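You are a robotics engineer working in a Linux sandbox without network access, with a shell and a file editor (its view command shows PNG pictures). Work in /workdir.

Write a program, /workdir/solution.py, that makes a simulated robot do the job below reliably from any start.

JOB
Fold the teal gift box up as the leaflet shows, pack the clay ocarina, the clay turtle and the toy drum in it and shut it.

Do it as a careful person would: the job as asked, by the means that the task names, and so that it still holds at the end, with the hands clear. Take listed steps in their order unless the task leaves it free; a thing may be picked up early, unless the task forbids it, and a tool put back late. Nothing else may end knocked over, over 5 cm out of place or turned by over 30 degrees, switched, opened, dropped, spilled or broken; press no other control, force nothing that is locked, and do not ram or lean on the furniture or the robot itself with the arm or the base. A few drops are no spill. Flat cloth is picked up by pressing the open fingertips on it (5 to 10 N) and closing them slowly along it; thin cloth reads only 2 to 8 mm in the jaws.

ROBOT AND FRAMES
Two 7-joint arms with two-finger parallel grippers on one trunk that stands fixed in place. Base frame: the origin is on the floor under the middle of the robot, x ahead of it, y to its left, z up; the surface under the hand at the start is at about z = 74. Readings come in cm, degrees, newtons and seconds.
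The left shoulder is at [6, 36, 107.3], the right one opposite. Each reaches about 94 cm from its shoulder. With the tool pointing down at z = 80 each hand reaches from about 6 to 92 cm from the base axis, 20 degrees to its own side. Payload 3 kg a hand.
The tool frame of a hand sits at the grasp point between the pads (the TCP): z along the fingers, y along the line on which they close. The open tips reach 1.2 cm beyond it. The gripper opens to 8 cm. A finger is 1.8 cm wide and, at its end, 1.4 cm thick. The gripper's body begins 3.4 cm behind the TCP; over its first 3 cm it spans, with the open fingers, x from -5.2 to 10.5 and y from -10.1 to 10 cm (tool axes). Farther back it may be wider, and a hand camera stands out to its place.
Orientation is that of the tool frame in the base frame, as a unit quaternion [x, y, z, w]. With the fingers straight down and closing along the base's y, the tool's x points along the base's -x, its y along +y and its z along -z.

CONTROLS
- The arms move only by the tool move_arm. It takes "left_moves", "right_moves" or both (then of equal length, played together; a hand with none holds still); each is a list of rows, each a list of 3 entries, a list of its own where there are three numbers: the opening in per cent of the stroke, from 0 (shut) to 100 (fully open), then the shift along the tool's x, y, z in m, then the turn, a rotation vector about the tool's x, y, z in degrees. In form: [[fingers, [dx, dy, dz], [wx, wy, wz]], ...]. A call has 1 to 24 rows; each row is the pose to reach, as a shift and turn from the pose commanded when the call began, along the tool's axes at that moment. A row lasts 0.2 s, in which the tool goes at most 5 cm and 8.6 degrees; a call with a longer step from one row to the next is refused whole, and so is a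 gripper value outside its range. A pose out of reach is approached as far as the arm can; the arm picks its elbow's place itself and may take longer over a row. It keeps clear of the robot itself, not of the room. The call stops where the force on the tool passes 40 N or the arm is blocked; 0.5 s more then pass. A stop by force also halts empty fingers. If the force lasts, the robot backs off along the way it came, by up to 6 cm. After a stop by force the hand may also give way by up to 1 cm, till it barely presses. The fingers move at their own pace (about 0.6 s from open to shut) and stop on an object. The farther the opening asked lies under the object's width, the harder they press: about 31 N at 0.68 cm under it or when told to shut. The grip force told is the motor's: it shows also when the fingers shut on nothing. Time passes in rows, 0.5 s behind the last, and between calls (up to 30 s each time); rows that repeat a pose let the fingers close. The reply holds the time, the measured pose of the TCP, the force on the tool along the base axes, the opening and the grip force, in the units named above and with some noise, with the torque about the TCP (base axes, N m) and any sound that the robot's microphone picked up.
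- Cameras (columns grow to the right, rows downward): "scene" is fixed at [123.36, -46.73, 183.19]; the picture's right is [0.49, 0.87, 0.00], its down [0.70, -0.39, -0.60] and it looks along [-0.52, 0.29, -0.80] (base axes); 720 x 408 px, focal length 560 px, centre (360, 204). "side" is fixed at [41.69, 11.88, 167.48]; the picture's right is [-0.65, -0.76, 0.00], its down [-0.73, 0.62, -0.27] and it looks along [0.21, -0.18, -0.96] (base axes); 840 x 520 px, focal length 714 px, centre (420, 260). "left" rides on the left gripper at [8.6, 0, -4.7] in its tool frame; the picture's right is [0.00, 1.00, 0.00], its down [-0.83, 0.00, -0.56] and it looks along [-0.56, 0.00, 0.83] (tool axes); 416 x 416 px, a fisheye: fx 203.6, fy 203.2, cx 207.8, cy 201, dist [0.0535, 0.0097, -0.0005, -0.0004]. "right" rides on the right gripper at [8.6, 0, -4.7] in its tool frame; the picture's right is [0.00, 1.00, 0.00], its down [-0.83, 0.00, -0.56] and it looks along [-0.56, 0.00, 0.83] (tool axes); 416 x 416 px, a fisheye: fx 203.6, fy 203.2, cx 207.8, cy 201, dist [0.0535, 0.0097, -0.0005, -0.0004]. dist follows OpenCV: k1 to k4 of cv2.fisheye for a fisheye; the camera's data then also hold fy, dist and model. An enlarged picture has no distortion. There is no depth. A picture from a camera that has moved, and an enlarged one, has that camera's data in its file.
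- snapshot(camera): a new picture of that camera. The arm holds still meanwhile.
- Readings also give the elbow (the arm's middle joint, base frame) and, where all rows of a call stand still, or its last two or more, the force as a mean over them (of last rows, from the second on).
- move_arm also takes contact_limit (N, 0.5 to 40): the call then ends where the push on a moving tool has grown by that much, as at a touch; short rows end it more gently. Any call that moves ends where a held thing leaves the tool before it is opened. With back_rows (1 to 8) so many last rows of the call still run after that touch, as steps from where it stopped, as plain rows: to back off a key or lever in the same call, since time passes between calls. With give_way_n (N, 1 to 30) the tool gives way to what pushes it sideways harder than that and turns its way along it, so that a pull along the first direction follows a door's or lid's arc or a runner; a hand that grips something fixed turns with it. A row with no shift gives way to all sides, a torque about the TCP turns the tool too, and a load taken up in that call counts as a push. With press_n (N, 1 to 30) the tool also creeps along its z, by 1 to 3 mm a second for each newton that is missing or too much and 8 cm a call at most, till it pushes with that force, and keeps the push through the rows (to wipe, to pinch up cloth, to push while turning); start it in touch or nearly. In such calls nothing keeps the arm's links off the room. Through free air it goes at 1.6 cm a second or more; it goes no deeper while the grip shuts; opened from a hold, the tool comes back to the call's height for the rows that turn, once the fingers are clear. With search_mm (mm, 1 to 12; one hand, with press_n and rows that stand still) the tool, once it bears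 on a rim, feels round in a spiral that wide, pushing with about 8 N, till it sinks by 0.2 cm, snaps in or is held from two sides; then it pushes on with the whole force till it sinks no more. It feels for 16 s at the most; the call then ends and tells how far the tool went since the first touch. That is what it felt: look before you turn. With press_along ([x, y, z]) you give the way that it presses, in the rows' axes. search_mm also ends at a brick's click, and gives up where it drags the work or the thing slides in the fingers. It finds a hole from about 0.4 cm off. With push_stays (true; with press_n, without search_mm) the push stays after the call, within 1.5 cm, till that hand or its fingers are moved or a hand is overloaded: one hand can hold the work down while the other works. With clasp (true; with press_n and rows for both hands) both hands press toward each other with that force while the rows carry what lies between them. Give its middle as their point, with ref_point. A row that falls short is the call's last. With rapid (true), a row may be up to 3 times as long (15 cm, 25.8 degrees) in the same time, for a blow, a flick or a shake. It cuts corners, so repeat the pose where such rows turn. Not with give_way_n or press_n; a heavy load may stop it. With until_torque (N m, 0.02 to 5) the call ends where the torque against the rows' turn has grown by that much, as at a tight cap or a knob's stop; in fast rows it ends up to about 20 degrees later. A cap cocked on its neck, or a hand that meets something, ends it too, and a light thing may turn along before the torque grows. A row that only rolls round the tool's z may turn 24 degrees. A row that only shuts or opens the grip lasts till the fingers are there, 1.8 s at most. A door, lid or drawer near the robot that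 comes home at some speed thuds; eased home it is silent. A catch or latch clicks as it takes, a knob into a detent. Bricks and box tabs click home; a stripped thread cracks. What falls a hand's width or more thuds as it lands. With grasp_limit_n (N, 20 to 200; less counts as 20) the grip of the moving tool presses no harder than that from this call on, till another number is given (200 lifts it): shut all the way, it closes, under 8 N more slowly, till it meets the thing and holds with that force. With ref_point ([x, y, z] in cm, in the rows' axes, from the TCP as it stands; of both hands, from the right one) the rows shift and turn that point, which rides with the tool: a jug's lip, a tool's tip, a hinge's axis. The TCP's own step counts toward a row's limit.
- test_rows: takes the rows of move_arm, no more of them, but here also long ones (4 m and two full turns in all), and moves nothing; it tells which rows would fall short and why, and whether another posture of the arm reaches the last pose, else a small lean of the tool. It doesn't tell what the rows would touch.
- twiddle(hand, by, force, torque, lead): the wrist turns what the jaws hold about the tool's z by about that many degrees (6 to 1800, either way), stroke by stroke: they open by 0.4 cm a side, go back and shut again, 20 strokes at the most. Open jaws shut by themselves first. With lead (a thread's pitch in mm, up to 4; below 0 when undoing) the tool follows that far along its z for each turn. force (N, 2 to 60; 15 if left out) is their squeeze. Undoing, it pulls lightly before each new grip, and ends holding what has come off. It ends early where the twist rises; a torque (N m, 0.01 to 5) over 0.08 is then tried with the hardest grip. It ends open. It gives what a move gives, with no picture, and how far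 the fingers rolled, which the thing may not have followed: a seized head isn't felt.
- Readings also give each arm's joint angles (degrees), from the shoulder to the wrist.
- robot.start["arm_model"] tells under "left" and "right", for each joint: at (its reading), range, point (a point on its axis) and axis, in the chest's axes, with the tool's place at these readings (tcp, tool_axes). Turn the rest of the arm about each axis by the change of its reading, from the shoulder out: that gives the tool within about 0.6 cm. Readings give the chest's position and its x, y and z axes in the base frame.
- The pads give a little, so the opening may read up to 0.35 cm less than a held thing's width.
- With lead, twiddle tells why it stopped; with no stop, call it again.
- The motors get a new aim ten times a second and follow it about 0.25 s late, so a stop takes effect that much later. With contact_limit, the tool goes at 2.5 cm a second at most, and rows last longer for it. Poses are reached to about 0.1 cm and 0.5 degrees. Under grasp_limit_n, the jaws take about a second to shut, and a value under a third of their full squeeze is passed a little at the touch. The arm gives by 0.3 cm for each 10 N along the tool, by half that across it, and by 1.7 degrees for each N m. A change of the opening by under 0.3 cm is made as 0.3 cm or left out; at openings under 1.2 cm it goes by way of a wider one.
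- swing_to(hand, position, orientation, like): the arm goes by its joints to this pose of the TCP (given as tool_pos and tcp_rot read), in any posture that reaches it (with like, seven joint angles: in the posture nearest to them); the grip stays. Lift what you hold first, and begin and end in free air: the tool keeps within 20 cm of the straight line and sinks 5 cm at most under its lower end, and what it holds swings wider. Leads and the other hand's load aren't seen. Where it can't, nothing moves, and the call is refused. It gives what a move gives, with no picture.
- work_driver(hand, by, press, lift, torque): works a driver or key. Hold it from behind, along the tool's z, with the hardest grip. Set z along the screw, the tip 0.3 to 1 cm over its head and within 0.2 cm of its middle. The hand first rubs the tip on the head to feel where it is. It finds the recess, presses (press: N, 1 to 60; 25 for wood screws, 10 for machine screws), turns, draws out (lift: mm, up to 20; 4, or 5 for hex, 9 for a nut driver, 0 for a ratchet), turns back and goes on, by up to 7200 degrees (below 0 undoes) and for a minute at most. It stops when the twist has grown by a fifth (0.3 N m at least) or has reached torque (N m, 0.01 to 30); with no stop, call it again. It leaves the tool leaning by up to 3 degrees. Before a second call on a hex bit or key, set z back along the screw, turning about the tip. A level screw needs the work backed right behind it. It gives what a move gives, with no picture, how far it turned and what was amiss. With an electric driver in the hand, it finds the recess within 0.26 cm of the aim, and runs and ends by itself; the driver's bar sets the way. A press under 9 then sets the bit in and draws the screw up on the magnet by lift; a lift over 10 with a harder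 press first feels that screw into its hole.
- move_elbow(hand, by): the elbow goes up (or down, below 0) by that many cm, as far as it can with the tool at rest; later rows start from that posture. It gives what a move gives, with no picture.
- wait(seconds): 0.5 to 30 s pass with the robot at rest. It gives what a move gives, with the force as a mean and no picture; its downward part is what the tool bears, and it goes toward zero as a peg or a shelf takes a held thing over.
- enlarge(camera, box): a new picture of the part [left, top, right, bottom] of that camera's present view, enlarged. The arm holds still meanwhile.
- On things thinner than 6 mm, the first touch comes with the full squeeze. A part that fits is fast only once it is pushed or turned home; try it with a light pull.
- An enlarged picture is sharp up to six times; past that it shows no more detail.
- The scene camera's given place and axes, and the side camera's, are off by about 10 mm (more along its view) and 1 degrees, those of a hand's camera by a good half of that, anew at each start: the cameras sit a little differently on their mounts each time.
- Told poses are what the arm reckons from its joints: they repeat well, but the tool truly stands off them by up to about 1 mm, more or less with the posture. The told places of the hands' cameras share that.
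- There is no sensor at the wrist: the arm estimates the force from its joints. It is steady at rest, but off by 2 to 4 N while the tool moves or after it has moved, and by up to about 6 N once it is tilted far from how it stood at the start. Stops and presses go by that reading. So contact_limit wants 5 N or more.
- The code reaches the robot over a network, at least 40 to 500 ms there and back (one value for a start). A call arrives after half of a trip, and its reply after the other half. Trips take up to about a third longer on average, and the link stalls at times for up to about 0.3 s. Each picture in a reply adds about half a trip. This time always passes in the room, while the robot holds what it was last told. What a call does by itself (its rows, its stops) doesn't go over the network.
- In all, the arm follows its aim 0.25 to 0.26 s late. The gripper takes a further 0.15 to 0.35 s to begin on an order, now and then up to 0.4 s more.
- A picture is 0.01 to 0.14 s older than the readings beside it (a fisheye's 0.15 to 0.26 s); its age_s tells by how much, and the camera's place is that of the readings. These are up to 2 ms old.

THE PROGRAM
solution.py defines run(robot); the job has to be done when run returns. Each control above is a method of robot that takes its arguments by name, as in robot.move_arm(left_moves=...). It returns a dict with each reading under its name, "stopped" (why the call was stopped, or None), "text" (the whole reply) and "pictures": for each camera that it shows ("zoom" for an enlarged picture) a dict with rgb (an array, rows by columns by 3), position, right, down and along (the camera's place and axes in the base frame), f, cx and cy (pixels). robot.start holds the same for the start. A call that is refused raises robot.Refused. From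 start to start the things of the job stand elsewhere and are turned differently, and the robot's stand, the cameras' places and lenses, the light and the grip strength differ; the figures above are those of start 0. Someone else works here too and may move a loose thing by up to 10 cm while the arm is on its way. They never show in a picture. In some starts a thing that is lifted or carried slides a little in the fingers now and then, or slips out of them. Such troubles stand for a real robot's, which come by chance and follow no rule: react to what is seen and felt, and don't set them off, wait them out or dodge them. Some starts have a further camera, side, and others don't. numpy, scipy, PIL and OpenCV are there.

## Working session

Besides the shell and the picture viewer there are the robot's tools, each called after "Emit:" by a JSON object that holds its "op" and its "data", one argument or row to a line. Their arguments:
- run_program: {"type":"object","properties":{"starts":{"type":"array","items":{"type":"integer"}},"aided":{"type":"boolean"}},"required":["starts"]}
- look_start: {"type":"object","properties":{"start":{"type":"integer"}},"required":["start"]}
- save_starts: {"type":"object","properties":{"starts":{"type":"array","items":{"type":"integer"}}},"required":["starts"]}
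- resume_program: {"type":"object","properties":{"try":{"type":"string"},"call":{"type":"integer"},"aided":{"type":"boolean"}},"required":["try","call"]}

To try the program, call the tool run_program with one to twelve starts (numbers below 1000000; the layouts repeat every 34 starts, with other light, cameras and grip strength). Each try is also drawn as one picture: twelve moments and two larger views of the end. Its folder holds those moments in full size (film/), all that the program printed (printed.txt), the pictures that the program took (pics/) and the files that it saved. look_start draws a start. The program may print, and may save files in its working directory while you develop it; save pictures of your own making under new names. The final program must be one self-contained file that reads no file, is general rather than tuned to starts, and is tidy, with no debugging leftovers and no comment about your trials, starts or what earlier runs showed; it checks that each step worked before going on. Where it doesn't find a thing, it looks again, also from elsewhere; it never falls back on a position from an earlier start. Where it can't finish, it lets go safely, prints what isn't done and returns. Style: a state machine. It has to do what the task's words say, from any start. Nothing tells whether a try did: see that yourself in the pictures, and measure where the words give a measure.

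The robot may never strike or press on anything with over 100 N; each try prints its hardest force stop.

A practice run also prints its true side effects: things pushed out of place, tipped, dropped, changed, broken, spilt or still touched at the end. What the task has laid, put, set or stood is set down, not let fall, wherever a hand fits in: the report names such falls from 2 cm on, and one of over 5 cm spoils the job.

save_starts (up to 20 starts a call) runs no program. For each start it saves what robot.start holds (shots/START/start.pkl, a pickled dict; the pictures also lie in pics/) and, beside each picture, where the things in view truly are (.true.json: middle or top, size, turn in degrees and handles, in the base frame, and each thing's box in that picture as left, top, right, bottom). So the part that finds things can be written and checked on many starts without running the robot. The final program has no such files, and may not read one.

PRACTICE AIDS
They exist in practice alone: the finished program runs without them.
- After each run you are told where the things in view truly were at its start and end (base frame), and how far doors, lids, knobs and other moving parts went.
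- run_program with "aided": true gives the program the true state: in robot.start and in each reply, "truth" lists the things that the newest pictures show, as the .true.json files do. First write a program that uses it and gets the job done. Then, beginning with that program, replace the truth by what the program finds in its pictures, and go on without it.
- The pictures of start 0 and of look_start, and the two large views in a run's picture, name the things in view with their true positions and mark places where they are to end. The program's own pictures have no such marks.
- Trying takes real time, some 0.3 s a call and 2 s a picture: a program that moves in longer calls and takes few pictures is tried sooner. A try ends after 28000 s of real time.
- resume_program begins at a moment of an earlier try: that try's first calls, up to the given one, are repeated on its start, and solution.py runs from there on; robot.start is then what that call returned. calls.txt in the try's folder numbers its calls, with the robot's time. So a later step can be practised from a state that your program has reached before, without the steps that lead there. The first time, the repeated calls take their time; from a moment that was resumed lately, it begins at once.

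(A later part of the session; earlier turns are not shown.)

Emit:
{"op": "run_program", "data": {
  "starts": [69,71,73,75,77,79,81,83],
  "aided": true
}}

```text
start 69: the program ran to its end; ended at 823 s after 365 calls; force stops 0; side effects: none; picture: runs/068_start69/film.png
truly, at the start (base frame, cm): teal gift box middle [67.4, -13.9, 74.1], turned 68.0 degrees; clay ocarina middle [76.5, 2.9, 75.1], turned -22.0 degrees; teal gift box inside top [67.3, -13.8, 74.3], turned 68.0 degrees; clay turtle middle [64.3, 7.5, 75.1], turned 23.0 degrees; toy drum middle [52.4, 9.5, 75.1], turned 103.0 degrees; leaflet middle [60.0, 24.4, 87.3], turned -2.0 degrees; teal gift box left side middle [63.7, -23.4, 74.1], turned to -0.0 degrees (shut 90.0, open 0.0); teal gift box left back ear middle [54.7, -19.8, 74.1], turned to 0.0 degrees (shut 90.0, open 0.0); teal gift box left front ear middle [72.7, -27.0, 74.1], turned to -0.0 degrees (shut 90.0, open 0.0); teal gift box left lid wing middle [46.2, -15.3, 74.1], turned to 0.0 degrees (shut 90.0, open 0.0); teal gift box back wall middle [58.4, -10.3, 74.1], turned to -0.0 degrees (shut 90.0, open 0.0); teal gift box front wall middle [76.5, -17.5, 74.1], turned to -0.0 degrees (shut 90.0, open 0.0); teal gift box wall top middle [79.2, -18.6, 74.1], turned to -0.0 degrees (shut 90.0, open 0.0); teal gift box inner wall middle [81.8, -19.6, 74.1], turned to 0.0 degrees (shut 90.0, open 0.0); teal gift box right lid wing middle [52.9, 1.7, 74.1], turned to 0.0 degrees (shut 90.0, open 0.0); teal gift box lid middle [49.9, -6.9, 74.1], turned to 0.0 degrees (shut 90.0, open 0.0)
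truly, at the end (base frame, cm): teal gift box middle [58.6, -4.7, 74.1], turned 89.0 degrees; clay ocarina middle [57.0, -7.5, 75.4], turned 78.0 degrees; teal gift box inside top [58.4, -4.7, 74.3], turned 89.0 degrees; clay turtle middle [56.8, -1.5, 75.4], turned -125.0 degrees; toy drum middle [61.6, -4.0, 75.4], turned -163.0 degrees; leaflet middle [60.0, 24.4, 87.3], turned -2.0 degrees; teal gift box right lid wing middle [58.2, 2.6, 77.1], turned to 88.1 degrees (shut 90.0, open 0.0); teal gift box left lid wing middle [58.0, -11.9, 77.1], turned to 88.2 degrees (shut 90.0, open 0.0); teal gift box right side middle [58.7, 2.9, 76.7], turned to 90.9 degrees (shut 90.0, open 0.0); teal gift box left side middle [58.4, -12.3, 76.7], turned to 89.9 degrees (shut 90.0, open 0.0); teal gift box lid middle [57.9, -4.7, 79.0], turned to 94.3 degrees (shut 90.0, open 0.0); teal gift box right back ear middle [51.8, 0.2, 76.7], turned to 89.5 degrees (shut 90.0, open 0.0); teal gift box left back ear middle [51.6, -9.4, 76.7], turned to 89.5 degrees (shut 90.0, open 0.0); teal gift box wall top middle [65.4, -4.8, 79.3], turned to 85.7 degrees (shut 90.0, open 0.0); teal gift box left front ear middle [65.3, -9.5, 76.7], turned to 89.6 degrees (shut 90.0, open 0.0); teal gift box right front ear middle [65.5, -0.1, 76.7], turned to 89.6 degrees (shut 90.0, open 0.0)
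truly, parts that move: teal gift box left side turns from 90 (shut) to 0 (open) degrees: -0 at the start, -0 to 151.9 on the way, 89.9 at the end; teal gift box left back ear turns from 90 (shut) to 0 (open) degrees: 0 at the start, -45.2 to 165.4 on the way, 89.5 at the end; teal gift box left front ear turns from 90 (shut) to 0 (open) degrees: -0 at the start, -45.2 to 162.4 on the way, 89.6 at the end; teal gift box left lid wing turns from 90 (shut) to 0 (open) degrees: 0 at the start, 0 to 171.2 on the way, 88.2 at the end; teal gift box back wall turns from 90 (shut) to 0 (open) degrees: -0 at the start, -0.6 to 90.5 on the way, 87.6 at the end; teal gift box front wall turns from 90 (shut) to 0 (open) degrees: -0 at the start, -0 to 90.5 on the way, 89.5 at the end; teal gift box wall top turns from 90 (shut) to 0 (open) degrees: -0 at the start, -0 to 98.3 on the way, 85.7 at the end; teal gift box inner wall turns from 90 (shut) to 0 (open) degrees: 0 at the start, -3.1 to 110.4 on the way, 93.4 at the end
The box is folded, packed and shut.

start 71: the program ran to its end; ended at 730 s after 359 calls; force stops 0; side effects: none; picture: runs/068_start71/film.png
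truly, at the start (base frame, cm): teal gift box middle [55.8, 0.8, 74.1], turned 71.0 degrees; clay ocarina middle [68.6, 21.2, 75.1], turned -109.0 degrees; teal gift box inside top [55.6, 0.8, 74.3], turned 71.0 degrees; clay turtle middle [55.6, 24.5, 75.1], turned -91.0 degrees; toy drum middle [45.1, 23.7, 75.1], turned -163.0 degrees; leaflet middle [52.6, 39.6, 87.3], turned 1.0 degrees; teal gift box left side middle [52.5, -8.9, 74.1], turned to -0.0 degrees (shut 90.0, open 0.0); teal gift box left front ear middle [61.7, -12.0, 74.1], turned to -0.0 degrees (shut 90.0, open 0.0); teal gift box left back ear middle [43.3, -5.8, 74.1], turned to 0.0 degrees (shut 90.0, open 0.0); teal gift box front wall middle [65.0, -2.4, 74.1], turned to -0.0 degrees (shut 90.0, open 0.0); teal gift box back wall middle [46.6, 3.9, 74.1], turned to -0.0 degrees (shut 90.0, open 0.0); teal gift box wall top middle [67.7, -3.3, 74.1], turned to -0.0 degrees (shut 90.0, open 0.0); teal gift box right back ear middle [49.9, 13.5, 74.1], turned to 0.0 degrees (shut 90.0, open 0.0); teal gift box inner wall middle [70.4, -4.2, 74.1], turned to -0.0 degrees (shut 90.0, open 0.0); teal gift box right side middle [59.1, 10.4, 74.1], turned to -0.0 degrees (shut 90.0, open 0.0); teal gift box left lid wing middle [34.6, -1.7, 74.1], turned to 0.0 degrees (shut 90.0, open 0.0)
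truly, at the end (base frame, cm): teal gift box middle [62.1, 2.0, 74.1], turned 86.0 degrees; clay ocarina middle [60.4, -1.2, 75.4], turned -95.0 degrees; teal gift box inside top [62.0, 2.0, 74.3], turned 86.0 degrees; clay turtle middle [60.5, 5.2, 75.4], turned 112.0 degrees; toy drum middle [65.3, 1.8, 75.4], turned 124.0 degrees; teal gift box right lid wing middle [62.1, 9.3, 77.1], turned to 88.1 degrees (shut 90.0, open 0.0); teal gift box left lid wing middle [61.2, -5.2, 77.1], turned to 88.1 degrees (shut 90.0, open 0.0); teal gift box right side middle [62.6, 9.6, 76.7], turned to 89.6 degrees (shut 90.0, open 0.0); teal gift box left side middle [61.6, -5.6, 76.7], turned to 90.4 degrees (shut 90.0, open 0.0); teal gift box lid middle [61.4, 2.0, 79.0], turned to 94.4 degrees (shut 90.0, open 0.0); teal gift box right back ear middle [55.6, 7.2, 76.7], turned to 89.5 degrees (shut 90.0, open 0.0); teal gift box wall top middle [69.0, 1.5, 79.3], turned to 84.9 degrees (shut 90.0, open 0.0); teal gift box left back ear middle [55.0, -2.3, 76.7], turned to 89.5 degrees (shut 90.0, open 0.0); teal gift box right front ear middle [69.3, 6.3, 76.7], turned to 89.6 degrees (shut 90.0, open 0.0); teal gift box left front ear middle [68.7, -3.2, 76.7], turned to 89.6 degrees (shut 90.0, open 0.0); teal gift box back wall middle [54.9, 2.5, 76.7], turned to 87.6 degrees (shut 90.0, open 0.0)
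truly, parts that move: teal gift box left side turns from 90 (shut) to 0 (open) degrees: -0 at the start, -8.7 to 152.6 on the way, 90.4 at the end; teal gift box left front ear turns from 90 (shut) to 0 (open) degrees: -0 at the start, -47.6 to 162.4 on the way, 89.6 at the end; teal gift box left back ear turns from 90 (shut) to 0 (open) degrees: 0 at the start, -47.5 to 163.8 on the way, 89.5 at the end; teal gift box front wall turns from 90 (shut) to 0 (open) degrees: -0 at the start, -0 to 90.5 on the way, 89.5 at the end; teal gift box back wall turns from 90 (shut) to 0 (open) degrees: -0 at the start, -0.4 to 90.5 on the way, 87.6 at the end; teal gift box wall top turns from 90 (shut) to 0 (open) degrees: -0 at the start, -0 to 97.7 on the way, 84.9 at the end; teal gift box right back ear turns from 90 (shut) to 0 (open) degrees: 0 at the start, -43.9 to 161.9 on the way, 89.5 at the end; teal gift box inner wall turns from 90 (shut) to 0 (open) degrees: -0 at the start, -2.3 to 109.5 on the way, 94.2 at the end
The box is folded, packed and shut.

start 73: the program ran to its end; ended at 832 s after 365 calls; force stops 0; side effects: none; picture: runs/068_start73/film.png
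truly, at the start (base frame, cm): teal gift box middle [57.1, -8.1, 74.1], turned 101.0 degrees; clay ocarina middle [66.0, 7.6, 75.1], turned -22.0 degrees; teal gift box inside top [56.9, -8.1, 74.3], turned 101.0 degrees; clay turtle middle [41.1, 6.7, 75.1], turned 118.0 degrees; toy drum middle [49.4, 7.4, 75.1], turned -159.0 degrees; leaflet middle [53.9, 23.8, 87.3], turned -4.0 degrees; teal gift box left side middle [59.0, -18.1, 74.1], turned to -0.0 degrees (shut 90.0, open 0.0); teal gift box left back ear middle [49.6, -20.0, 74.1], turned to 0.0 degrees (shut 90.0, open 0.0); teal gift box left front ear middle [68.6, -16.2, 74.1], turned to -0.0 degrees (shut 90.0, open 0.0); teal gift box left lid wing middle [40.0, -20.8, 74.1], turned to 0.0 degrees (shut 90.0, open 0.0); teal gift box back wall middle [47.5, -10.0, 74.1], turned to -0.0 degrees (shut 90.0, open 0.0); teal gift box right front ear middle [64.7, 3.8, 74.1], turned to -0.0 degrees (shut 90.0, open 0.0); teal gift box front wall middle [66.6, -6.2, 74.1], turned to -0.0 degrees (shut 90.0, open 0.0); teal gift box wall top middle [69.4, -5.6, 74.1], turned to -0.0 degrees (shut 90.0, open 0.0); teal gift box right side middle [55.1, 1.9, 74.1], turned to -0.0 degrees (shut 90.0, open 0.0); teal gift box inner wall middle [72.2, -5.1, 74.1], turned to -0.0 degrees (shut 90.0, open 0.0)
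truly, at the end (base frame, cm): teal gift box middle [56.9, -7.3, 74.1], turned 90.0 degrees; clay ocarina middle [56.0, -10.4, 75.4], turned 128.0 degrees; teal gift box inside top [56.8, -7.3, 74.3], turned 90.0 degrees; clay turtle middle [55.3, -5.2, 75.4], turned -101.0 degrees; toy drum middle [60.2, -6.8, 75.4], turned 152.0 degrees; leaflet middle [53.9, 23.8, 87.3], turned -4.0 degrees; teal gift box right lid wing middle [56.4, 0.0, 77.0], turned to 88.0 degrees (shut 90.0, open 0.0); teal gift box right side middle [56.9, 0.4, 76.7], turned to 89.7 degrees (shut 90.0, open 0.0); teal gift box left lid wing middle [56.5, -14.6, 77.0], turned to 88.1 degrees (shut 90.0, open 0.0); teal gift box left side middle [56.9, -14.9, 76.7], turned to 90.4 degrees (shut 90.0, open 0.0); teal gift box lid middle [56.2, -7.3, 78.9], turned to 95.1 degrees (shut 90.0, open 0.0); teal gift box right back ear middle [50.1, -2.5, 76.7], turned to 89.5 degrees (shut 90.0, open 0.0); teal gift box wall top middle [63.8, -7.3, 79.3], turned to 83.8 degrees (shut 90.0, open 0.0); teal gift box left back ear middle [50.1, -12.1, 76.7], turned to 89.5 degrees (shut 90.0, open 0.0); teal gift box right front ear middle [63.8, -2.6, 76.7], turned to 89.6 degrees (shut 90.0, open 0.0); teal gift box left front ear middle [63.8, -12.0, 76.7], turned to 89.6 degrees (shut 90.0, open 0.0)
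truly, parts that move: teal gift box left side turns from 90 (shut) to 0 (open) degrees: -0 at the start, -0 to 152 on the way, 90.4 at the end; teal gift box left back ear turns from 90 (shut) to 0 (open) degrees: 0 at the start, -45.3 to 162.7 on the way, 89.5 at the end; teal gift box left front ear turns from 90 (shut) to 0 (open) degrees: -0 at the start, -45.4 to 159 on the way, 89.6 at the end; teal gift box left lid wing turns from 90 (shut) to 0 (open) degrees: 0 at the start, 0 to 171.3 on the way, 88.1 at the end; teal gift box back wall turns from 90 (shut) to 0 (open) degrees: -0 at the start, -0.9 to 90.5 on the way, 87.7 at the end; teal gift box right front ear turns from 90 (shut) to 0 (open) degrees: -0 at the start, -39.4 to 159 on the way, 89.6 at the end; teal gift box front wall turns from 90 (shut) to 0 (open) degrees: -0 at the start, -0.1 to 90.2 on the way, 89.5 at the end; teal gift box wall top turns from 90 (shut) to 0 (open) degrees: -0 at the start, -0 to 97.5 on the way, 83.8 at the end
The box is folded, packed and shut.

start 75: the program ran to its end; ended at 742 s after 362 calls; force stops 0; side effects: none; picture: runs/068_start75/film.png
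truly, at the start (base frame, cm): teal gift box middle [64.8, -2.4, 74.1], turned 94.0 degrees; clay ocarina middle [75.9, 15.2, 75.1], turned -32.0 degrees; teal gift box inside top [64.6, -2.4, 74.3], turned 94.0 degrees; clay turtle middle [62.1, 17.4, 75.1], turned 91.0 degrees; toy drum middle [46.2, 12.8, 75.1], turned 102.0 degrees; leaflet middle [61.4, 37.6, 87.3], turned 0.0 degrees; teal gift box left back ear middle [55.8, -13.2, 74.1], turned to 0.0 degrees (shut 90.0, open 0.0); teal gift box left lid wing middle [46.2, -12.8, 74.1], turned to 0.0 degrees (shut 90.0, open 0.0); teal gift box left side middle [65.5, -12.6, 74.1], turned to -0.0 degrees (shut 90.0, open 0.0); teal gift box back wall middle [55.0, -3.0, 74.1], turned to -0.0 degrees (shut 90.0, open 0.0); teal gift box lid middle [45.9, -3.7, 74.1], turned to 0.0 degrees (shut 90.0, open 0.0); teal gift box right side middle [64.0, 7.8, 74.1], turned to -0.0 degrees (shut 90.0, open 0.0); teal gift box right back ear middle [54.4, 7.1, 74.1], turned to 0.0 degrees (shut 90.0, open 0.0); teal gift box left front ear middle [75.2, -11.9, 74.1], turned to -0.0 degrees (shut 90.0, open 0.0); teal gift box right front ear middle [73.8, 8.5, 74.1], turned to -0.0 degrees (shut 90.0, open 0.0); teal gift box lid flap middle [37.2, -4.3, 74.1], turned to 0.0 degrees (shut 90.0, open 0.0)
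truly, at the end (base frame, cm): teal gift box middle [60.6, -1.0, 74.1], turned 89.0 degrees; clay ocarina middle [59.4, -4.3, 75.4], turned 122.0 degrees; teal gift box inside top [60.5, -1.0, 74.3], turned 89.0 degrees; clay turtle middle [59.4, 2.3, 75.4], turned 86.0 degrees; toy drum middle [63.6, -1.2, 75.4], turned -4.0 degrees; teal gift box left lid wing middle [60.0, -8.3, 77.0], turned to 88.0 degrees (shut 90.0, open 0.0); teal gift box right lid wing middle [60.3, 6.2, 77.0], turned to 88.1 degrees (shut 90.0, open 0.0); teal gift box left side middle [60.5, -8.7, 76.7], turned to 90.3 degrees (shut 90.0, open 0.0); teal gift box right side middle [60.8, 6.6, 76.7], turned to 89.7 degrees (shut 90.0, open 0.0); teal gift box lid middle [59.9, -1.0, 78.9], turned to 95.1 degrees (shut 90.0, open 0.0); teal gift box right back ear middle [53.9, 3.9, 76.7], turned to 89.7 degrees (shut 90.0, open 0.0); teal gift box wall top middle [67.5, -1.2, 79.3], turned to 81.5 degrees (shut 90.0, open 0.0); teal gift box left back ear middle [53.7, -5.7, 76.7], turned to 89.5 degrees (shut 90.0, open 0.0); teal gift box left front ear middle [67.4, -5.9, 76.7], turned to 89.6 degrees (shut 90.0, open 0.0); teal gift box right front ear middle [67.6, 3.6, 76.7], turned to 89.6 degrees (shut 90.0, open 0.0); leaflet middle [61.4, 37.6, 87.3], turned 0.0 degrees
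truly, parts that move: teal gift box left back ear turns from 90 (shut) to 0 (open) degrees: 0 at the start, -49 to 164.1 on the way, 89.5 at the end; teal gift box left lid wing turns from 90 (shut) to 0 (open) degrees: 0 at the start, 0 to 171.1 on the way, 88 at the end; teal gift box left side turns from 90 (shut) to 0 (open) degrees: -0 at the start, -8.7 to 153 on the way, 90.3 at the end; teal gift box back wall turns from 90 (shut) to 0 (open) degrees: -0 at the start, -0.4 to 90.5 on the way, 87.7 at the end; teal gift box lid turns from 90 (shut) to 0 (open) degrees: 0 at the start, -0.7 to 95.1 on the way, 95.1 at the end; teal gift box right side turns from 90 (shut) to 0 (open) degrees: -0 at the start, -0 to 152.5 on the way, 89.7 at the end; teal gift box right back ear turns from 90 (shut) to 0 (open) degrees: 0 at the start, -47.4 to 165 on the way, 89.7 at the end; teal gift box left front ear turns from 90 (shut) to 0 (open) degrees: -0 at the start, -49 to 164.9 on the way, 89.6 at the end
The box is folded, packed and shut.

start 77: the program ran to its end; ended at 994 s after 471 calls; force stops 0; side effects: none; picture: runs/068_start77/film.png
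truly, at the start (base frame, cm): teal gift box middle [51.4, -10.8, 74.1], turned 108.0 degrees; clay ocarina middle [72.5, 4.1, 75.1], turned 40.0 degrees; teal gift box inside top [51.2, -10.9, 74.3], turned 108.0 degrees; clay turtle middle [52.6, 6.5, 75.1], turned -141.0 degrees; toy drum middle [40.8, 9.4, 75.1], turned -163.0 degrees; leaflet middle [47.4, 25.2, 87.3], turned 1.0 degrees; teal gift box left side middle [54.6, -20.5, 74.1], turned to -0.0 degrees (shut 90.0, open 0.0); teal gift box left front ear middle [63.8, -17.4, 74.1], turned to -0.0 degrees (shut 90.0, open 0.0); teal gift box left back ear middle [45.4, -23.5, 74.1], turned to 0.0 degrees (shut 90.0, open 0.0); teal gift box front wall middle [60.6, -7.8, 74.1], turned to -0.0 degrees (shut 90.0, open 0.0); teal gift box right front ear middle [57.4, 1.9, 74.1], turned to -0.0 degrees (shut 90.0, open 0.0); teal gift box wall top middle [63.4, -6.9, 74.1], turned to -0.0 degrees (shut 90.0, open 0.0); teal gift box back wall middle [42.1, -13.9, 74.1], turned to -0.0 degrees (shut 90.0, open 0.0); teal gift box inner wall middle [66.1, -6.0, 74.1], turned to -0.0 degrees (shut 90.0, open 0.0); teal gift box right side middle [48.2, -1.1, 74.1], turned to -0.0 degrees (shut 90.0, open 0.0); teal gift box left lid wing middle [36.0, -25.5, 74.1], turned to 0.0 degrees (shut 90.0, open 0.0)
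truly, at the end (base frame, cm): teal gift box middle [58.0, -5.3, 74.1], turned 89.0 degrees; clay ocarina middle [56.4, -8.5, 75.4], turned 71.0 degrees; teal gift box inside top [57.9, -5.3, 74.3], turned 89.0 degrees; clay turtle middle [56.3, -2.6, 75.4], turned -124.0 degrees; toy drum middle [60.7, -6.1, 75.4], turned -45.0 degrees; teal gift box right lid wing middle [57.7, 2.0, 77.0], turned to 88.0 degrees (shut 90.0, open 0.0); teal gift box right side middle [58.2, 2.3, 76.7], turned to 90.1 degrees (shut 90.0, open 0.0); teal gift box left lid wing middle [57.4, -12.6, 77.0], turned to 88.0 degrees (shut 90.0, open 0.0); teal gift box left side middle [57.9, -12.9, 76.7], turned to 90.3 degrees (shut 90.0, open 0.0); leaflet middle [47.4, 25.2, 87.3], turned 1.0 degrees; teal gift box lid middle [57.3, -5.3, 78.9], turned to 95.2 degrees (shut 90.0, open 0.0); teal gift box right back ear middle [51.3, -0.4, 76.7], turned to 89.5 degrees (shut 90.0, open 0.0); teal gift box wall top middle [64.9, -5.4, 79.3], turned to 82.2 degrees (shut 90.0, open 0.0); teal gift box left back ear middle [51.1, -10.0, 76.7], turned to 89.5 degrees (shut 90.0, open 0.0); teal gift box right front ear middle [65.0, -0.7, 76.7], turned to 89.6 degrees (shut 90.0, open 0.0); teal gift box left front ear middle [64.8, -10.1, 76.7], turned to 89.6 degrees (shut 90.0, open 0.0)
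truly, parts that move: teal gift box left side turns from 90 (shut) to 0 (open) degrees: -0 at the start, -0 to 154.2 on the way, 90.3 at the end; teal gift box left front ear turns from 90 (shut) to 0 (open) degrees: -0 at the start, -53.5 to 163.2 on the way, 89.6 at the end; teal gift box left back ear turns from 90 (shut) to 0 (open) degrees: 0 at the start, -53.5 to 164.3 on the way, 89.5 at the end; teal gift box front wall turns from 90 (shut) to 0 (open) degrees: -0 at the start, -0 to 90 on the way, 89.5 at the end; teal gift box right front ear turns from 90 (shut) to 0 (open) degrees: -0 at the start, -40.4 to 160.9 on the way, 89.6 at the end; teal gift box wall top turns from 90 (shut) to 0 (open) degrees: -0 at the start, -0 to 97.4 on the way, 82.2 at the end; teal gift box back wall turns from 90 (shut) to 0 (open) degrees: -0 at the start, -0.9 to 90.5 on the way, 87.7 at the end; teal gift box inner wall turns from 90 (shut) to 0 (open) degrees: -0 at the start, -3.8 to 109.9 on the way, 97 at the end
Trouble with inner wall: the left hand slipped off the ears
Trouble with back wall: the left hand fell short of its pose
While letting go: the left hand fell short of its pose
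Trouble with back wall: the left hand fell short of its pose
While letting go: the left hand fell short of its pose
The box is folded, packed and shut.

start 79: the program ran to its end; ended at 910 s after 394 calls; force stops 1, the hardest at 40 N; side effects: none; picture: runs/068_start79/film.png
truly, at the start (base frame, cm): teal gift box middle [63.3, -2.7, 74.1], turned 84.0 degrees; clay ocarina middle [84.6, 8.5, 75.1], turned 11.0 degrees; teal gift box inside top [63.1, -2.7, 74.3], turned 84.0 degrees; clay turtle middle [70.1, 14.5, 75.1], turned 0.0 degrees; toy drum middle [48.6, 15.7, 75.1], turned -156.0 degrees; teal gift box left side middle [62.3, -12.9, 74.1], turned to -0.0 degrees (shut 90.0, open 0.0); teal gift box left front ear middle [72.0, -13.8, 74.1], turned to -0.0 degrees (shut 90.0, open 0.0); leaflet middle [72.9, 32.4, 87.3], turned 7.0 degrees; teal gift box left back ear middle [52.7, -11.9, 74.1], turned to 0.0 degrees (shut 90.0, open 0.0); teal gift box front wall middle [73.0, -3.7, 74.1], turned to -0.0 degrees (shut 90.0, open 0.0); teal gift box wall top middle [75.9, -4.0, 74.1], turned to -0.0 degrees (shut 90.0, open 0.0); teal gift box back wall middle [53.6, -1.8, 74.1], turned to -0.0 degrees (shut 90.0, open 0.0); teal gift box left lid wing middle [43.3, -9.9, 74.1], turned to 0.0 degrees (shut 90.0, open 0.0); teal gift box inner wall middle [78.7, -4.3, 74.1], turned to -0.0 degrees (shut 90.0, open 0.0); teal gift box right back ear middle [54.7, 8.4, 74.1], turned to 0.0 degrees (shut 90.0, open 0.0); teal gift box right lid wing middle [45.1, 8.3, 74.1], turned to 0.0 degrees (shut 90.0, open 0.0)
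truly, at the end (base frame, cm): teal gift box middle [62.3, 2.1, 74.1], turned 89.0 degrees; clay ocarina middle [60.7, -0.6, 75.4], turned 107.0 degrees; teal gift box inside top [62.1, 2.1, 74.3], turned 89.0 degrees; clay turtle middle [60.3, 5.1, 75.4], turned -152.0 degrees; toy drum middle [65.5, 1.9, 75.4], turned -59.0 degrees; teal gift box left lid wing middle [61.6, -5.2, 77.1], turned to 89.0 degrees (shut 90.0, open 0.0); teal gift box right lid wing middle [62.0, 9.3, 77.1], turned to 88.8 degrees (shut 90.0, open 0.0); teal gift box right side middle [62.5, 9.7, 76.7], turned to 89.6 degrees (shut 90.0, open 0.0); teal gift box left side middle [62.1, -5.5, 76.7], turned to 91.5 degrees (shut 90.0, open 0.0); leaflet middle [72.9, 32.4, 87.3], turned 7.0 degrees; teal gift box lid middle [61.6, 2.1, 79.0], turned to 94.2 degrees (shut 90.0, open 0.0); teal gift box right back ear middle [55.6, 7.1, 76.7], turned to 89.7 degrees (shut 90.0, open 0.0); teal gift box wall top middle [69.1, 1.9, 79.3], turned to 82.9 degrees (shut 90.0, open 0.0); teal gift box left back ear middle [55.3, -2.5, 76.6], turned to 89.5 degrees (shut 90.0, open 0.0); teal gift box right front ear middle [69.2, 6.6, 76.7], turned to 89.6 degrees (shut 90.0, open 0.0); teal gift box left front ear middle [69.0, -2.8, 76.6], turned to 89.6 degrees (shut 90.0, open 0.0)
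truly, parts that move: teal gift box left side turns from 90 (shut) to 0 (open) degrees: -0 at the start, -0 to 151.9 on the way, 91.5 at the end; teal gift box left front ear turns from 90 (shut) to 0 (open) degrees: -0 at the start, -45.5 to 163.7 on the way, 89.6 at the end; teal gift box left back ear turns from 90 (shut) to 0 (open) degrees: 0 at the start, -45.5 to 165.8 on the way, 89.5 at the end; teal gift box front wall turns from 90 (shut) to 0 (open) degrees: -0 at the start, -0 to 90.3 on the way, 89.5 at the end; teal gift box wall top turns from 90 (shut) to 0 (open) degrees: -0 at the start, -0 to 97.9 on the way, 82.9 at the end; teal gift box back wall turns from 90 (shut) to 0 (open) degrees: -0 at the start, -0.6 to 90.5 on the way, 86.6 at the end; teal gift box left lid wing turns from 90 (shut) to 0 (open) degrees: 0 at the start, 0 to 171.6 on the way, 89 at the end; teal gift box inner wall turns from 90 (shut) to 0 (open) degrees: -0 at the start, -3.2 to 107.1 on the way, 96.2 at the end
Trouble with wings: stopped in row 2 (left hand): the force on the tool passed its limit at 40 N (the readings are from after the stop); the commanded pose is now the measured one
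The box is folded, packed and shut.

start 81: the program ran to its end; ended at 953 s after 400 calls; force stops 0; side effects: none; picture: runs/068_start81/film.png
truly, at the start (base frame, cm): teal gift box middle [59.4, -13.5, 74.1], turned 119.0 degrees; clay ocarina middle [81.0, 2.2, 75.1], turned -158.0 degrees; teal gift box inside top [59.2, -13.5, 74.3], turned 119.0 degrees; clay turtle middle [57.2, 5.9, 75.1], turned -14.0 degrees; toy drum middle [41.5, 2.3, 75.1], turned -47.0 degrees; teal gift box left lid wing middle [46.9, -30.7, 74.1], turned to 0.0 degrees (shut 90.0, open 0.0); teal gift box left back ear middle [55.8, -27.1, 74.1], turned to 0.0 degrees (shut 90.0, open 0.0); teal gift box lid middle [42.8, -22.6, 74.1], turned to -0.0 degrees (shut 90.0, open 0.0); teal gift box back wall middle [50.9, -18.2, 74.1], turned to -0.0 degrees (shut 90.0, open 0.0); teal gift box lid flap middle [35.1, -26.8, 74.1], turned to 0.0 degrees (shut 90.0, open 0.0); leaflet middle [54.8, 28.2, 87.3], turned -3.0 degrees; teal gift box left side middle [64.3, -22.4, 74.1], turned to -0.0 degrees (shut 90.0, open 0.0); teal gift box right lid wing middle [38.1, -14.7, 74.1], turned to 0.0 degrees (shut 90.0, open 0.0); teal gift box right back ear middle [46.0, -9.2, 74.1], turned to 0.0 degrees (shut 90.0, open 0.0); teal gift box right front ear middle [63.0, 0.2, 74.1], turned to -0.0 degrees (shut 90.0, open 0.0); teal gift box right side middle [54.5, -4.5, 74.1], turned to -0.0 degrees (shut 90.0, open 0.0)
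truly, at the end (base frame, cm): teal gift box middle [56.9, -7.6, 74.1], turned 89.0 degrees; clay ocarina middle [55.4, -10.0, 75.4], turned -85.0 degrees; teal gift box inside top [56.7, -7.6, 74.3], turned 89.0 degrees; clay turtle middle [57.5, -5.1, 75.4], turned -84.0 degrees; toy drum middle [60.1, -10.2, 75.4], turned -97.0 degrees; teal gift box left lid wing middle [56.3, -14.8, 77.1], turned to 89.1 degrees (shut 90.0, open 0.0); teal gift box right lid wing middle [56.6, -0.3, 77.1], turned to 88.1 degrees (shut 90.0, open 0.0); teal gift box left side middle [56.8, -15.2, 76.7], turned to 91.1 degrees (shut 90.0, open 0.0); teal gift box right side middle [57.1, 0.1, 76.7], turned to 90.0 degrees (shut 90.0, open 0.0); teal gift box lid middle [56.2, -7.6, 79.0], turned to 94.3 degrees (shut 90.0, open 0.0); leaflet middle [54.8, 28.2, 87.3], turned -3.0 degrees; teal gift box wall top middle [63.8, -7.7, 79.3], turned to 83.7 degrees (shut 90.0, open 0.0); teal gift box right back ear middle [50.2, -2.7, 76.7], turned to 89.5 degrees (shut 90.0, open 0.0); teal gift box left back ear middle [50.0, -12.2, 76.6], turned to 89.5 degrees (shut 90.0, open 0.0); teal gift box left front ear middle [63.7, -12.4, 76.6], turned to 89.6 degrees (shut 90.0, open 0.0); teal gift box right front ear middle [63.8, -3.0, 76.7], turned to 89.6 degrees (shut 90.0, open 0.0)
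truly, parts that move: teal gift box left lid wing turns from 90 (shut) to 0 (open) degrees: 0 at the start, 0 to 171.9 on the way, 89.1 at the end; teal gift box left back ear turns from 90 (shut) to 0 (open) degrees: 0 at the start, -60.4 to 162.1 on the way, 89.5 at the end; teal gift box lid turns from 90 (shut) to 0 (open) degrees: -0 at the start, -0.8 to 94.3 on the way, 94.3 at the end; teal gift box back wall turns from 90 (shut) to 0 (open) degrees: -0 at the start, -0.5 to 90.5 on the way, 87.6 at the end; teal gift box lid flap turns from 90 (shut) to 0 (open) degrees: 0 at the start, 0 to 99.2 on the way, 85.5 at the end; teal gift box left side turns from 90 (shut) to 0 (open) degrees: -0 at the start, -0 to 156.5 on the way, 91.1 at the end; teal gift box right lid wing turns from 90 (shut) to 0 (open) degrees: 0 at the start, 0 to 171 on the way, 88.1 at the end; teal gift box right back ear turns from 90 (shut) to 0 (open) degrees: 0 at the start, -44.6 to 159.6 on the way, 89.5 at the end
The box is folded, packed and shut.

start 83: the program ran to its end; ended at 1054 s after 420 calls; force stops 0; side effects: none; picture: runs/068_start83/film.png
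truly, at the start (base frame, cm): teal gift box middle [53.0, -5.7, 74.1], turned -92.0 degrees; clay ocarina middle [66.3, 11.3, 75.1], turned 101.0 degrees; teal gift box inside top [53.1, -5.7, 74.3], turned -92.0 degrees; clay turtle middle [57.2, 10.2, 75.1], turned 64.0 degrees; toy drum middle [46.3, 12.6, 75.1], turned 154.0 degrees; leaflet middle [55.0, 27.4, 87.3], turned 2.0 degrees; teal gift box right back ear middle [62.3, -16.3, 74.1], turned to 0.0 degrees (shut 90.0, open 0.0); teal gift box right side middle [52.6, -15.9, 74.1], turned to -0.0 degrees (shut 90.0, open 0.0); teal gift box back wall middle [62.7, -6.1, 74.1], turned to -0.0 degrees (shut 90.0, open 0.0); teal gift box right lid wing middle [71.9, -15.6, 74.1], turned to 0.0 degrees (shut 90.0, open 0.0); teal gift box right front ear middle [42.9, -15.6, 74.1], turned to -0.0 degrees (shut 90.0, open 0.0); teal gift box lid middle [71.9, -6.4, 74.1], turned to 0.0 degrees (shut 90.0, open 0.0); teal gift box front wall middle [43.3, -5.4, 74.1], turned to -0.0 degrees (shut 90.0, open 0.0); teal gift box wall top middle [40.4, -5.3, 74.1], turned to -0.0 degrees (shut 90.0, open 0.0); teal gift box left back ear middle [63.0, 4.1, 74.1], turned to 0.0 degrees (shut 90.0, open 0.0); teal gift box left side middle [53.4, 4.5, 74.1], turned to -0.0 degrees (shut 90.0, open 0.0)
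truly, at the end (base frame, cm): teal gift box middle [58.6, -4.7, 74.1], turned 89.0 degrees; clay ocarina middle [57.1, -1.7, 75.4], turned 88.0 degrees; teal gift box inside top [58.5, -4.7, 74.3], turned 89.0 degrees; clay turtle middle [57.3, -7.2, 75.4], turned 84.0 degrees; toy drum middle [61.6, -5.0, 75.4], turned 83.0 degrees; leaflet middle [55.0, 27.4, 87.3], turned 2.0 degrees; teal gift box left lid wing middle [58.0, -12.0, 77.1], turned to 88.0 degrees (shut 90.0, open 0.0); teal gift box right lid wing middle [58.4, 2.5, 77.1], turned to 88.9 degrees (shut 90.0, open 0.0); teal gift box left side middle [58.5, -12.4, 76.7], turned to 89.7 degrees (shut 90.0, open 0.0); teal gift box right side middle [58.8, 3.0, 76.7], turned to 89.5 degrees (shut 90.0, open 0.0); teal gift box lid middle [57.9, -4.7, 79.1], turned to 93.9 degrees (shut 90.0, open 0.0); teal gift box right back ear middle [51.9, 0.3, 76.7], turned to 89.4 degrees (shut 90.0, open 0.0); teal gift box left back ear middle [51.7, -9.3, 76.7], turned to 89.5 degrees (shut 90.0, open 0.0); teal gift box wall top middle [65.5, -4.9, 79.3], turned to 83.3 degrees (shut 90.0, open 0.0); teal gift box left front ear middle [65.4, -9.6, 76.7], turned to 89.6 degrees (shut 90.0, open 0.0); teal gift box right front ear middle [65.6, -0.1, 76.7], turned to 89.6 degrees (shut 90.0, open 0.0)
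truly, parts that move: teal gift box right back ear turns from 90 (shut) to 0 (open) degrees: 0 at the start, -50.1 to 162.7 on the way, 89.4 at the end; teal gift box right side turns from 90 (shut) to 0 (open) degrees: -0 at the start, -9 to 153.2 on the way, 89.5 at the end; teal gift box back wall turns from 90 (shut) to 0 (open) degrees: -0 at the start, -0.3 to 90.5 on the way, 86.5 at the end; teal gift box right lid wing turns from 90 (shut) to 0 (open) degrees: 0 at the start, 0 to 171.6 on the way, 88.9 at the end; teal gift box right front ear turns from 90 (shut) to 0 (open) degrees: -0 at the start, -50.2 to 162.5 on the way, 89.6 at the end; teal gift box lid turns from 90 (shut) to 0 (open) degrees: 0 at the start, -2.8 to 93.9 on the way, 93.9 at the end; teal gift box front wall turns from 90 (shut) to 0 (open) degrees: -0 at the start, -0 to 90.2 on the way, 89.5 at the end; teal gift box wall top turns from 90 (shut) to 0 (open) degrees: -0 at the start, -0 to 97.8 on the way, 83.3 at the end
The box is folded, packed and shut.
```

```bash
cd /workdir; grep -h MOVED runs/068_*/log.txt | grep -v -E "lay_in|slide|grip|pick_up|drag" | sed -E 's/[LR]\([^)]*\)//g' | cut -c1-120 | head -20; echo; grep -v -E "views_from|rise/|resync|^FULL|TOYS" runs/068_start77/log.txt | grep -B6 -A1 "Trouble with back wall" | cut -c1-330; echo; grep -v -E "views_from|rise/|resync|^FULL|TOYS" runs/068_start79/log.txt | grep -B9 -A4 "Trouble with wings" | cut -c1-200
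```

```text
  307 t697 touch/send*   MOVED turtle -0.2 -0.7 
  356 t805 tuck_flap/send   box 0.0 -0.6 t0 MOVED ocarina 0.6 0.2 MOVED turtle 0.6 0.2 MOVED drum 0.8 0.1 l=82 f=93
  350 t716 tuck_flap/send   box 0.3 -0.6 t0 MOVED ocarina 0.7 0.1 MOVED turtle 0.7 0.2 MOVED drum 0.7 0.1 bw=86 l=82 f=9
  356 t814 tuck_flap/send   box -0.0 -0.5 t0 MOVED ocarina 0.6 0.2 MOVED turtle 0.7 0.2 MOVED drum 0.8 0.2 bw=87 l=83 f=
  229 t484 fold_wing/send   box -0.0 1.0 t27 MOVED drum 7.0 -0.3 
  352 t725 tuck_flap/send*   MOVED drum 0.6 -0.1 l=78 f=108 stopped in row 4 (left hand): the held thing left the tool; 
  353 t727 tuck_flap/send   box -0.0 -0.5 t0 MOVED ocarina 0.8 0.0 MOVED turtle 0.9 0.0 l=83 f=93
  463 t977 tuck_flap/send   box 0.2 -0.4 t0 MOVED drum 0.6 0.0 bw=87 l=83 f=93
  391 t933 tuck_flap/send   box -0.2 -0.5 t0 MOVED ocarina 0.6 0.0 MOVED turtle 0.7 0.0 MOVED drum 0.7 -0.1 l=82 bw=86 f
  370 t924 tuck_flap/send   box 0.7 -3.9 t0 MOVED ocarina 4.8 1.3 MOVED turtle 3.3 1.3 MOVED drum 3.7 0.2 bw=11
  371 t926 tuck_flap/send   box 0.9 -5.8 t0 MOVED ocarina 1.9 0.2 MOVED turtle 1.9 0.2 MOVED drum 2.0 0.2 
  411 t1033 tuck_flap/send   box 0.1 -0.6 t0 MOVED ocarina 0.7 0.2 MOVED turtle 0.6 0.2 MOVED drum 0.7 0.2 bw=86 l=82 f=

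  229 t506 touch/send*  L(4.37 31.20 0.04|-1 1 -1|0.0) 
  230 t507 lift_edge/send  L(4.37 31.13 0.02|-1 5 2|0.0) 
  231 t508 lift_edge/send  L(4.38 31.08 0.02|-0 7 3|0.0) 
  232 t509 lift_edge/send  L(4.39 30.98 0.01|2 8 4|0.0) 
  233 t510 lift_edge/send  L(4.39 30.98 0.01|2 8 4|0.0) 
  234 t511 lift_edge/send  L(4.42 30.96 0.01|-1 6 1|0.0)  q [59.8, 27.3, -0.5, 140.1, 1.7, 12.5, -33.0] [-5.7, 29.3, 34.5, 147.2, 39.7, 0.3, -105.1] left hand out of reach, approached as far as the arm can: row 3 (row 3: the arm would meet the other arm; short by 0.5 cm and 0.0 degrees)
## Trouble with back wall: the left hand fell short of its pose
  235 t512 free/send  L(4.42 30.96 0.01|-0 7 0|0.0)  q [59.8, 27.3, -0.5, 140.1, 1.7, 12.5, -33.0] [-5.7, 29.3, 34.5, 147.2, 39.7, 0.3, -105.1] left hand out of reach, approached as far as the arm can: row 1 (row 1: the arm would meet the other arm; short by 1.0 cm and 0.0 degrees)
--
  254 t547 touch/send*  L(4.39 31.20 0.03|-1 1 -1|0.0) 
  255 t548 lift_edge/send  L(4.42 31.11 0.03|-2 5 -0|0.0) 
  256 t549 lift_edge/send  L(4.44 31.06 0.01|0 6 0|0.0) 
  257 t550 lift_edge/send  L(4.44 30.99 0.01|1 7 1|0.0) 
  258 t550 lift_edge/send  L(4.44 30.99 0.01|1 7 1|0.0) 
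  259 t552 lift_edge/send  L(4.44 30.99 0.01|1 7 1|0.0)  q [47.1, 28.0, 8.4, 139.2, -16.4, 13.7, -20.7] [-5.9, 29.3, 33.6, 147.3, 35.6, 0.2, -101.0] left hand out of reach, approached as far as the arm can: row 2 (row 2: the arm would meet the other arm; short by 0.4 cm and 0.0 degrees)
## Trouble with back wall: the left hand fell short of its pose
  260 t552 free/send  L(4.44 30.98 0.01|1 7 1|0.0)  q [47.1, 28.0, 8.4, 139.2, -16.4, 13.7, -20.7] [-5.9, 29.3, 33.6, 147.3, 35.6, 0.2, -101.0] left hand out of reach, approached as far as the arm can: row 1 (row 1: the arm would meet the other arm; short by 1.0 cm and 0.0 degrees)

  250 t594 fold_wing/send  L(14.83 20.18 3.90|-1 2 2|0.0) box -0.1 0.8 t27 
  251 t597 fold_wing/send  L(14.95 20.23 3.97|-1 0 -1|0.0) box -0.1 0.8 t27 
  252 t598 lift_edge/send  L(13.80 20.19 1.52|-2 1 1|0.0) box -0.1 0.8 t27 
  253 t600 touch/send  L(13.62 20.19 0.33|-1 1 2|0.0) box -0.1 0.8 t27 
  254 t603 touch/send*  L(13.56 20.22 -0.02|-2 0 1|0.0) box -0.1 0.8 t27 
  255 t604 lift_edge/send  L(13.54 20.18 0.01|-2 0 1|0.0) box -0.1 0.8 t27 
  256 t606 touch/send*  L(13.27 20.21 0.00|-1 2 2|0.0) box -0.1 0.8 t27 
  257 t607 lift_edge/send  L(13.02 20.14 0.03|-1 -0 0|0.0) box -0.1 0.8 t27 
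  258 t608 touch/send*  L(12.94 20.15 0.01|-2 -0 1|0.0) box -0.1 0.8 t27  stopped in row 2 (left hand): the force on the tool passed its limit at 40 N (the readings are from after the stop); the comma
## Trouble with wings: stopped in row 2 (left hand): the force on the tool passed its limit at 40 N (the readings are from after the stop); the commanded pose is now the measured one
  259 t609 free/send  L(12.96 20.17 2.94|-1 1 -1|0.0) box -0.1 0.8 t27 
  260 t611 free/send  R(-4.87 19.55 3.32|-0 -0 -0|4.0) box -0.0 0.2 t16 
  263 t618 swing left [53.8, -3.8, -32.1, 128.3, -2.4, 54.9, -69.0] [11.3, -3.2, 10.0, 128.3, 0.7, 54.7, -71.2] 
LOOK 265 (62.0 1.9 87.7) mis 0.034 cpu 0.3 err -0.12 -0.08 -0.3 bw=28/29 l=1/-0 f=50/49 lw=1/0 rw=-0/0
```

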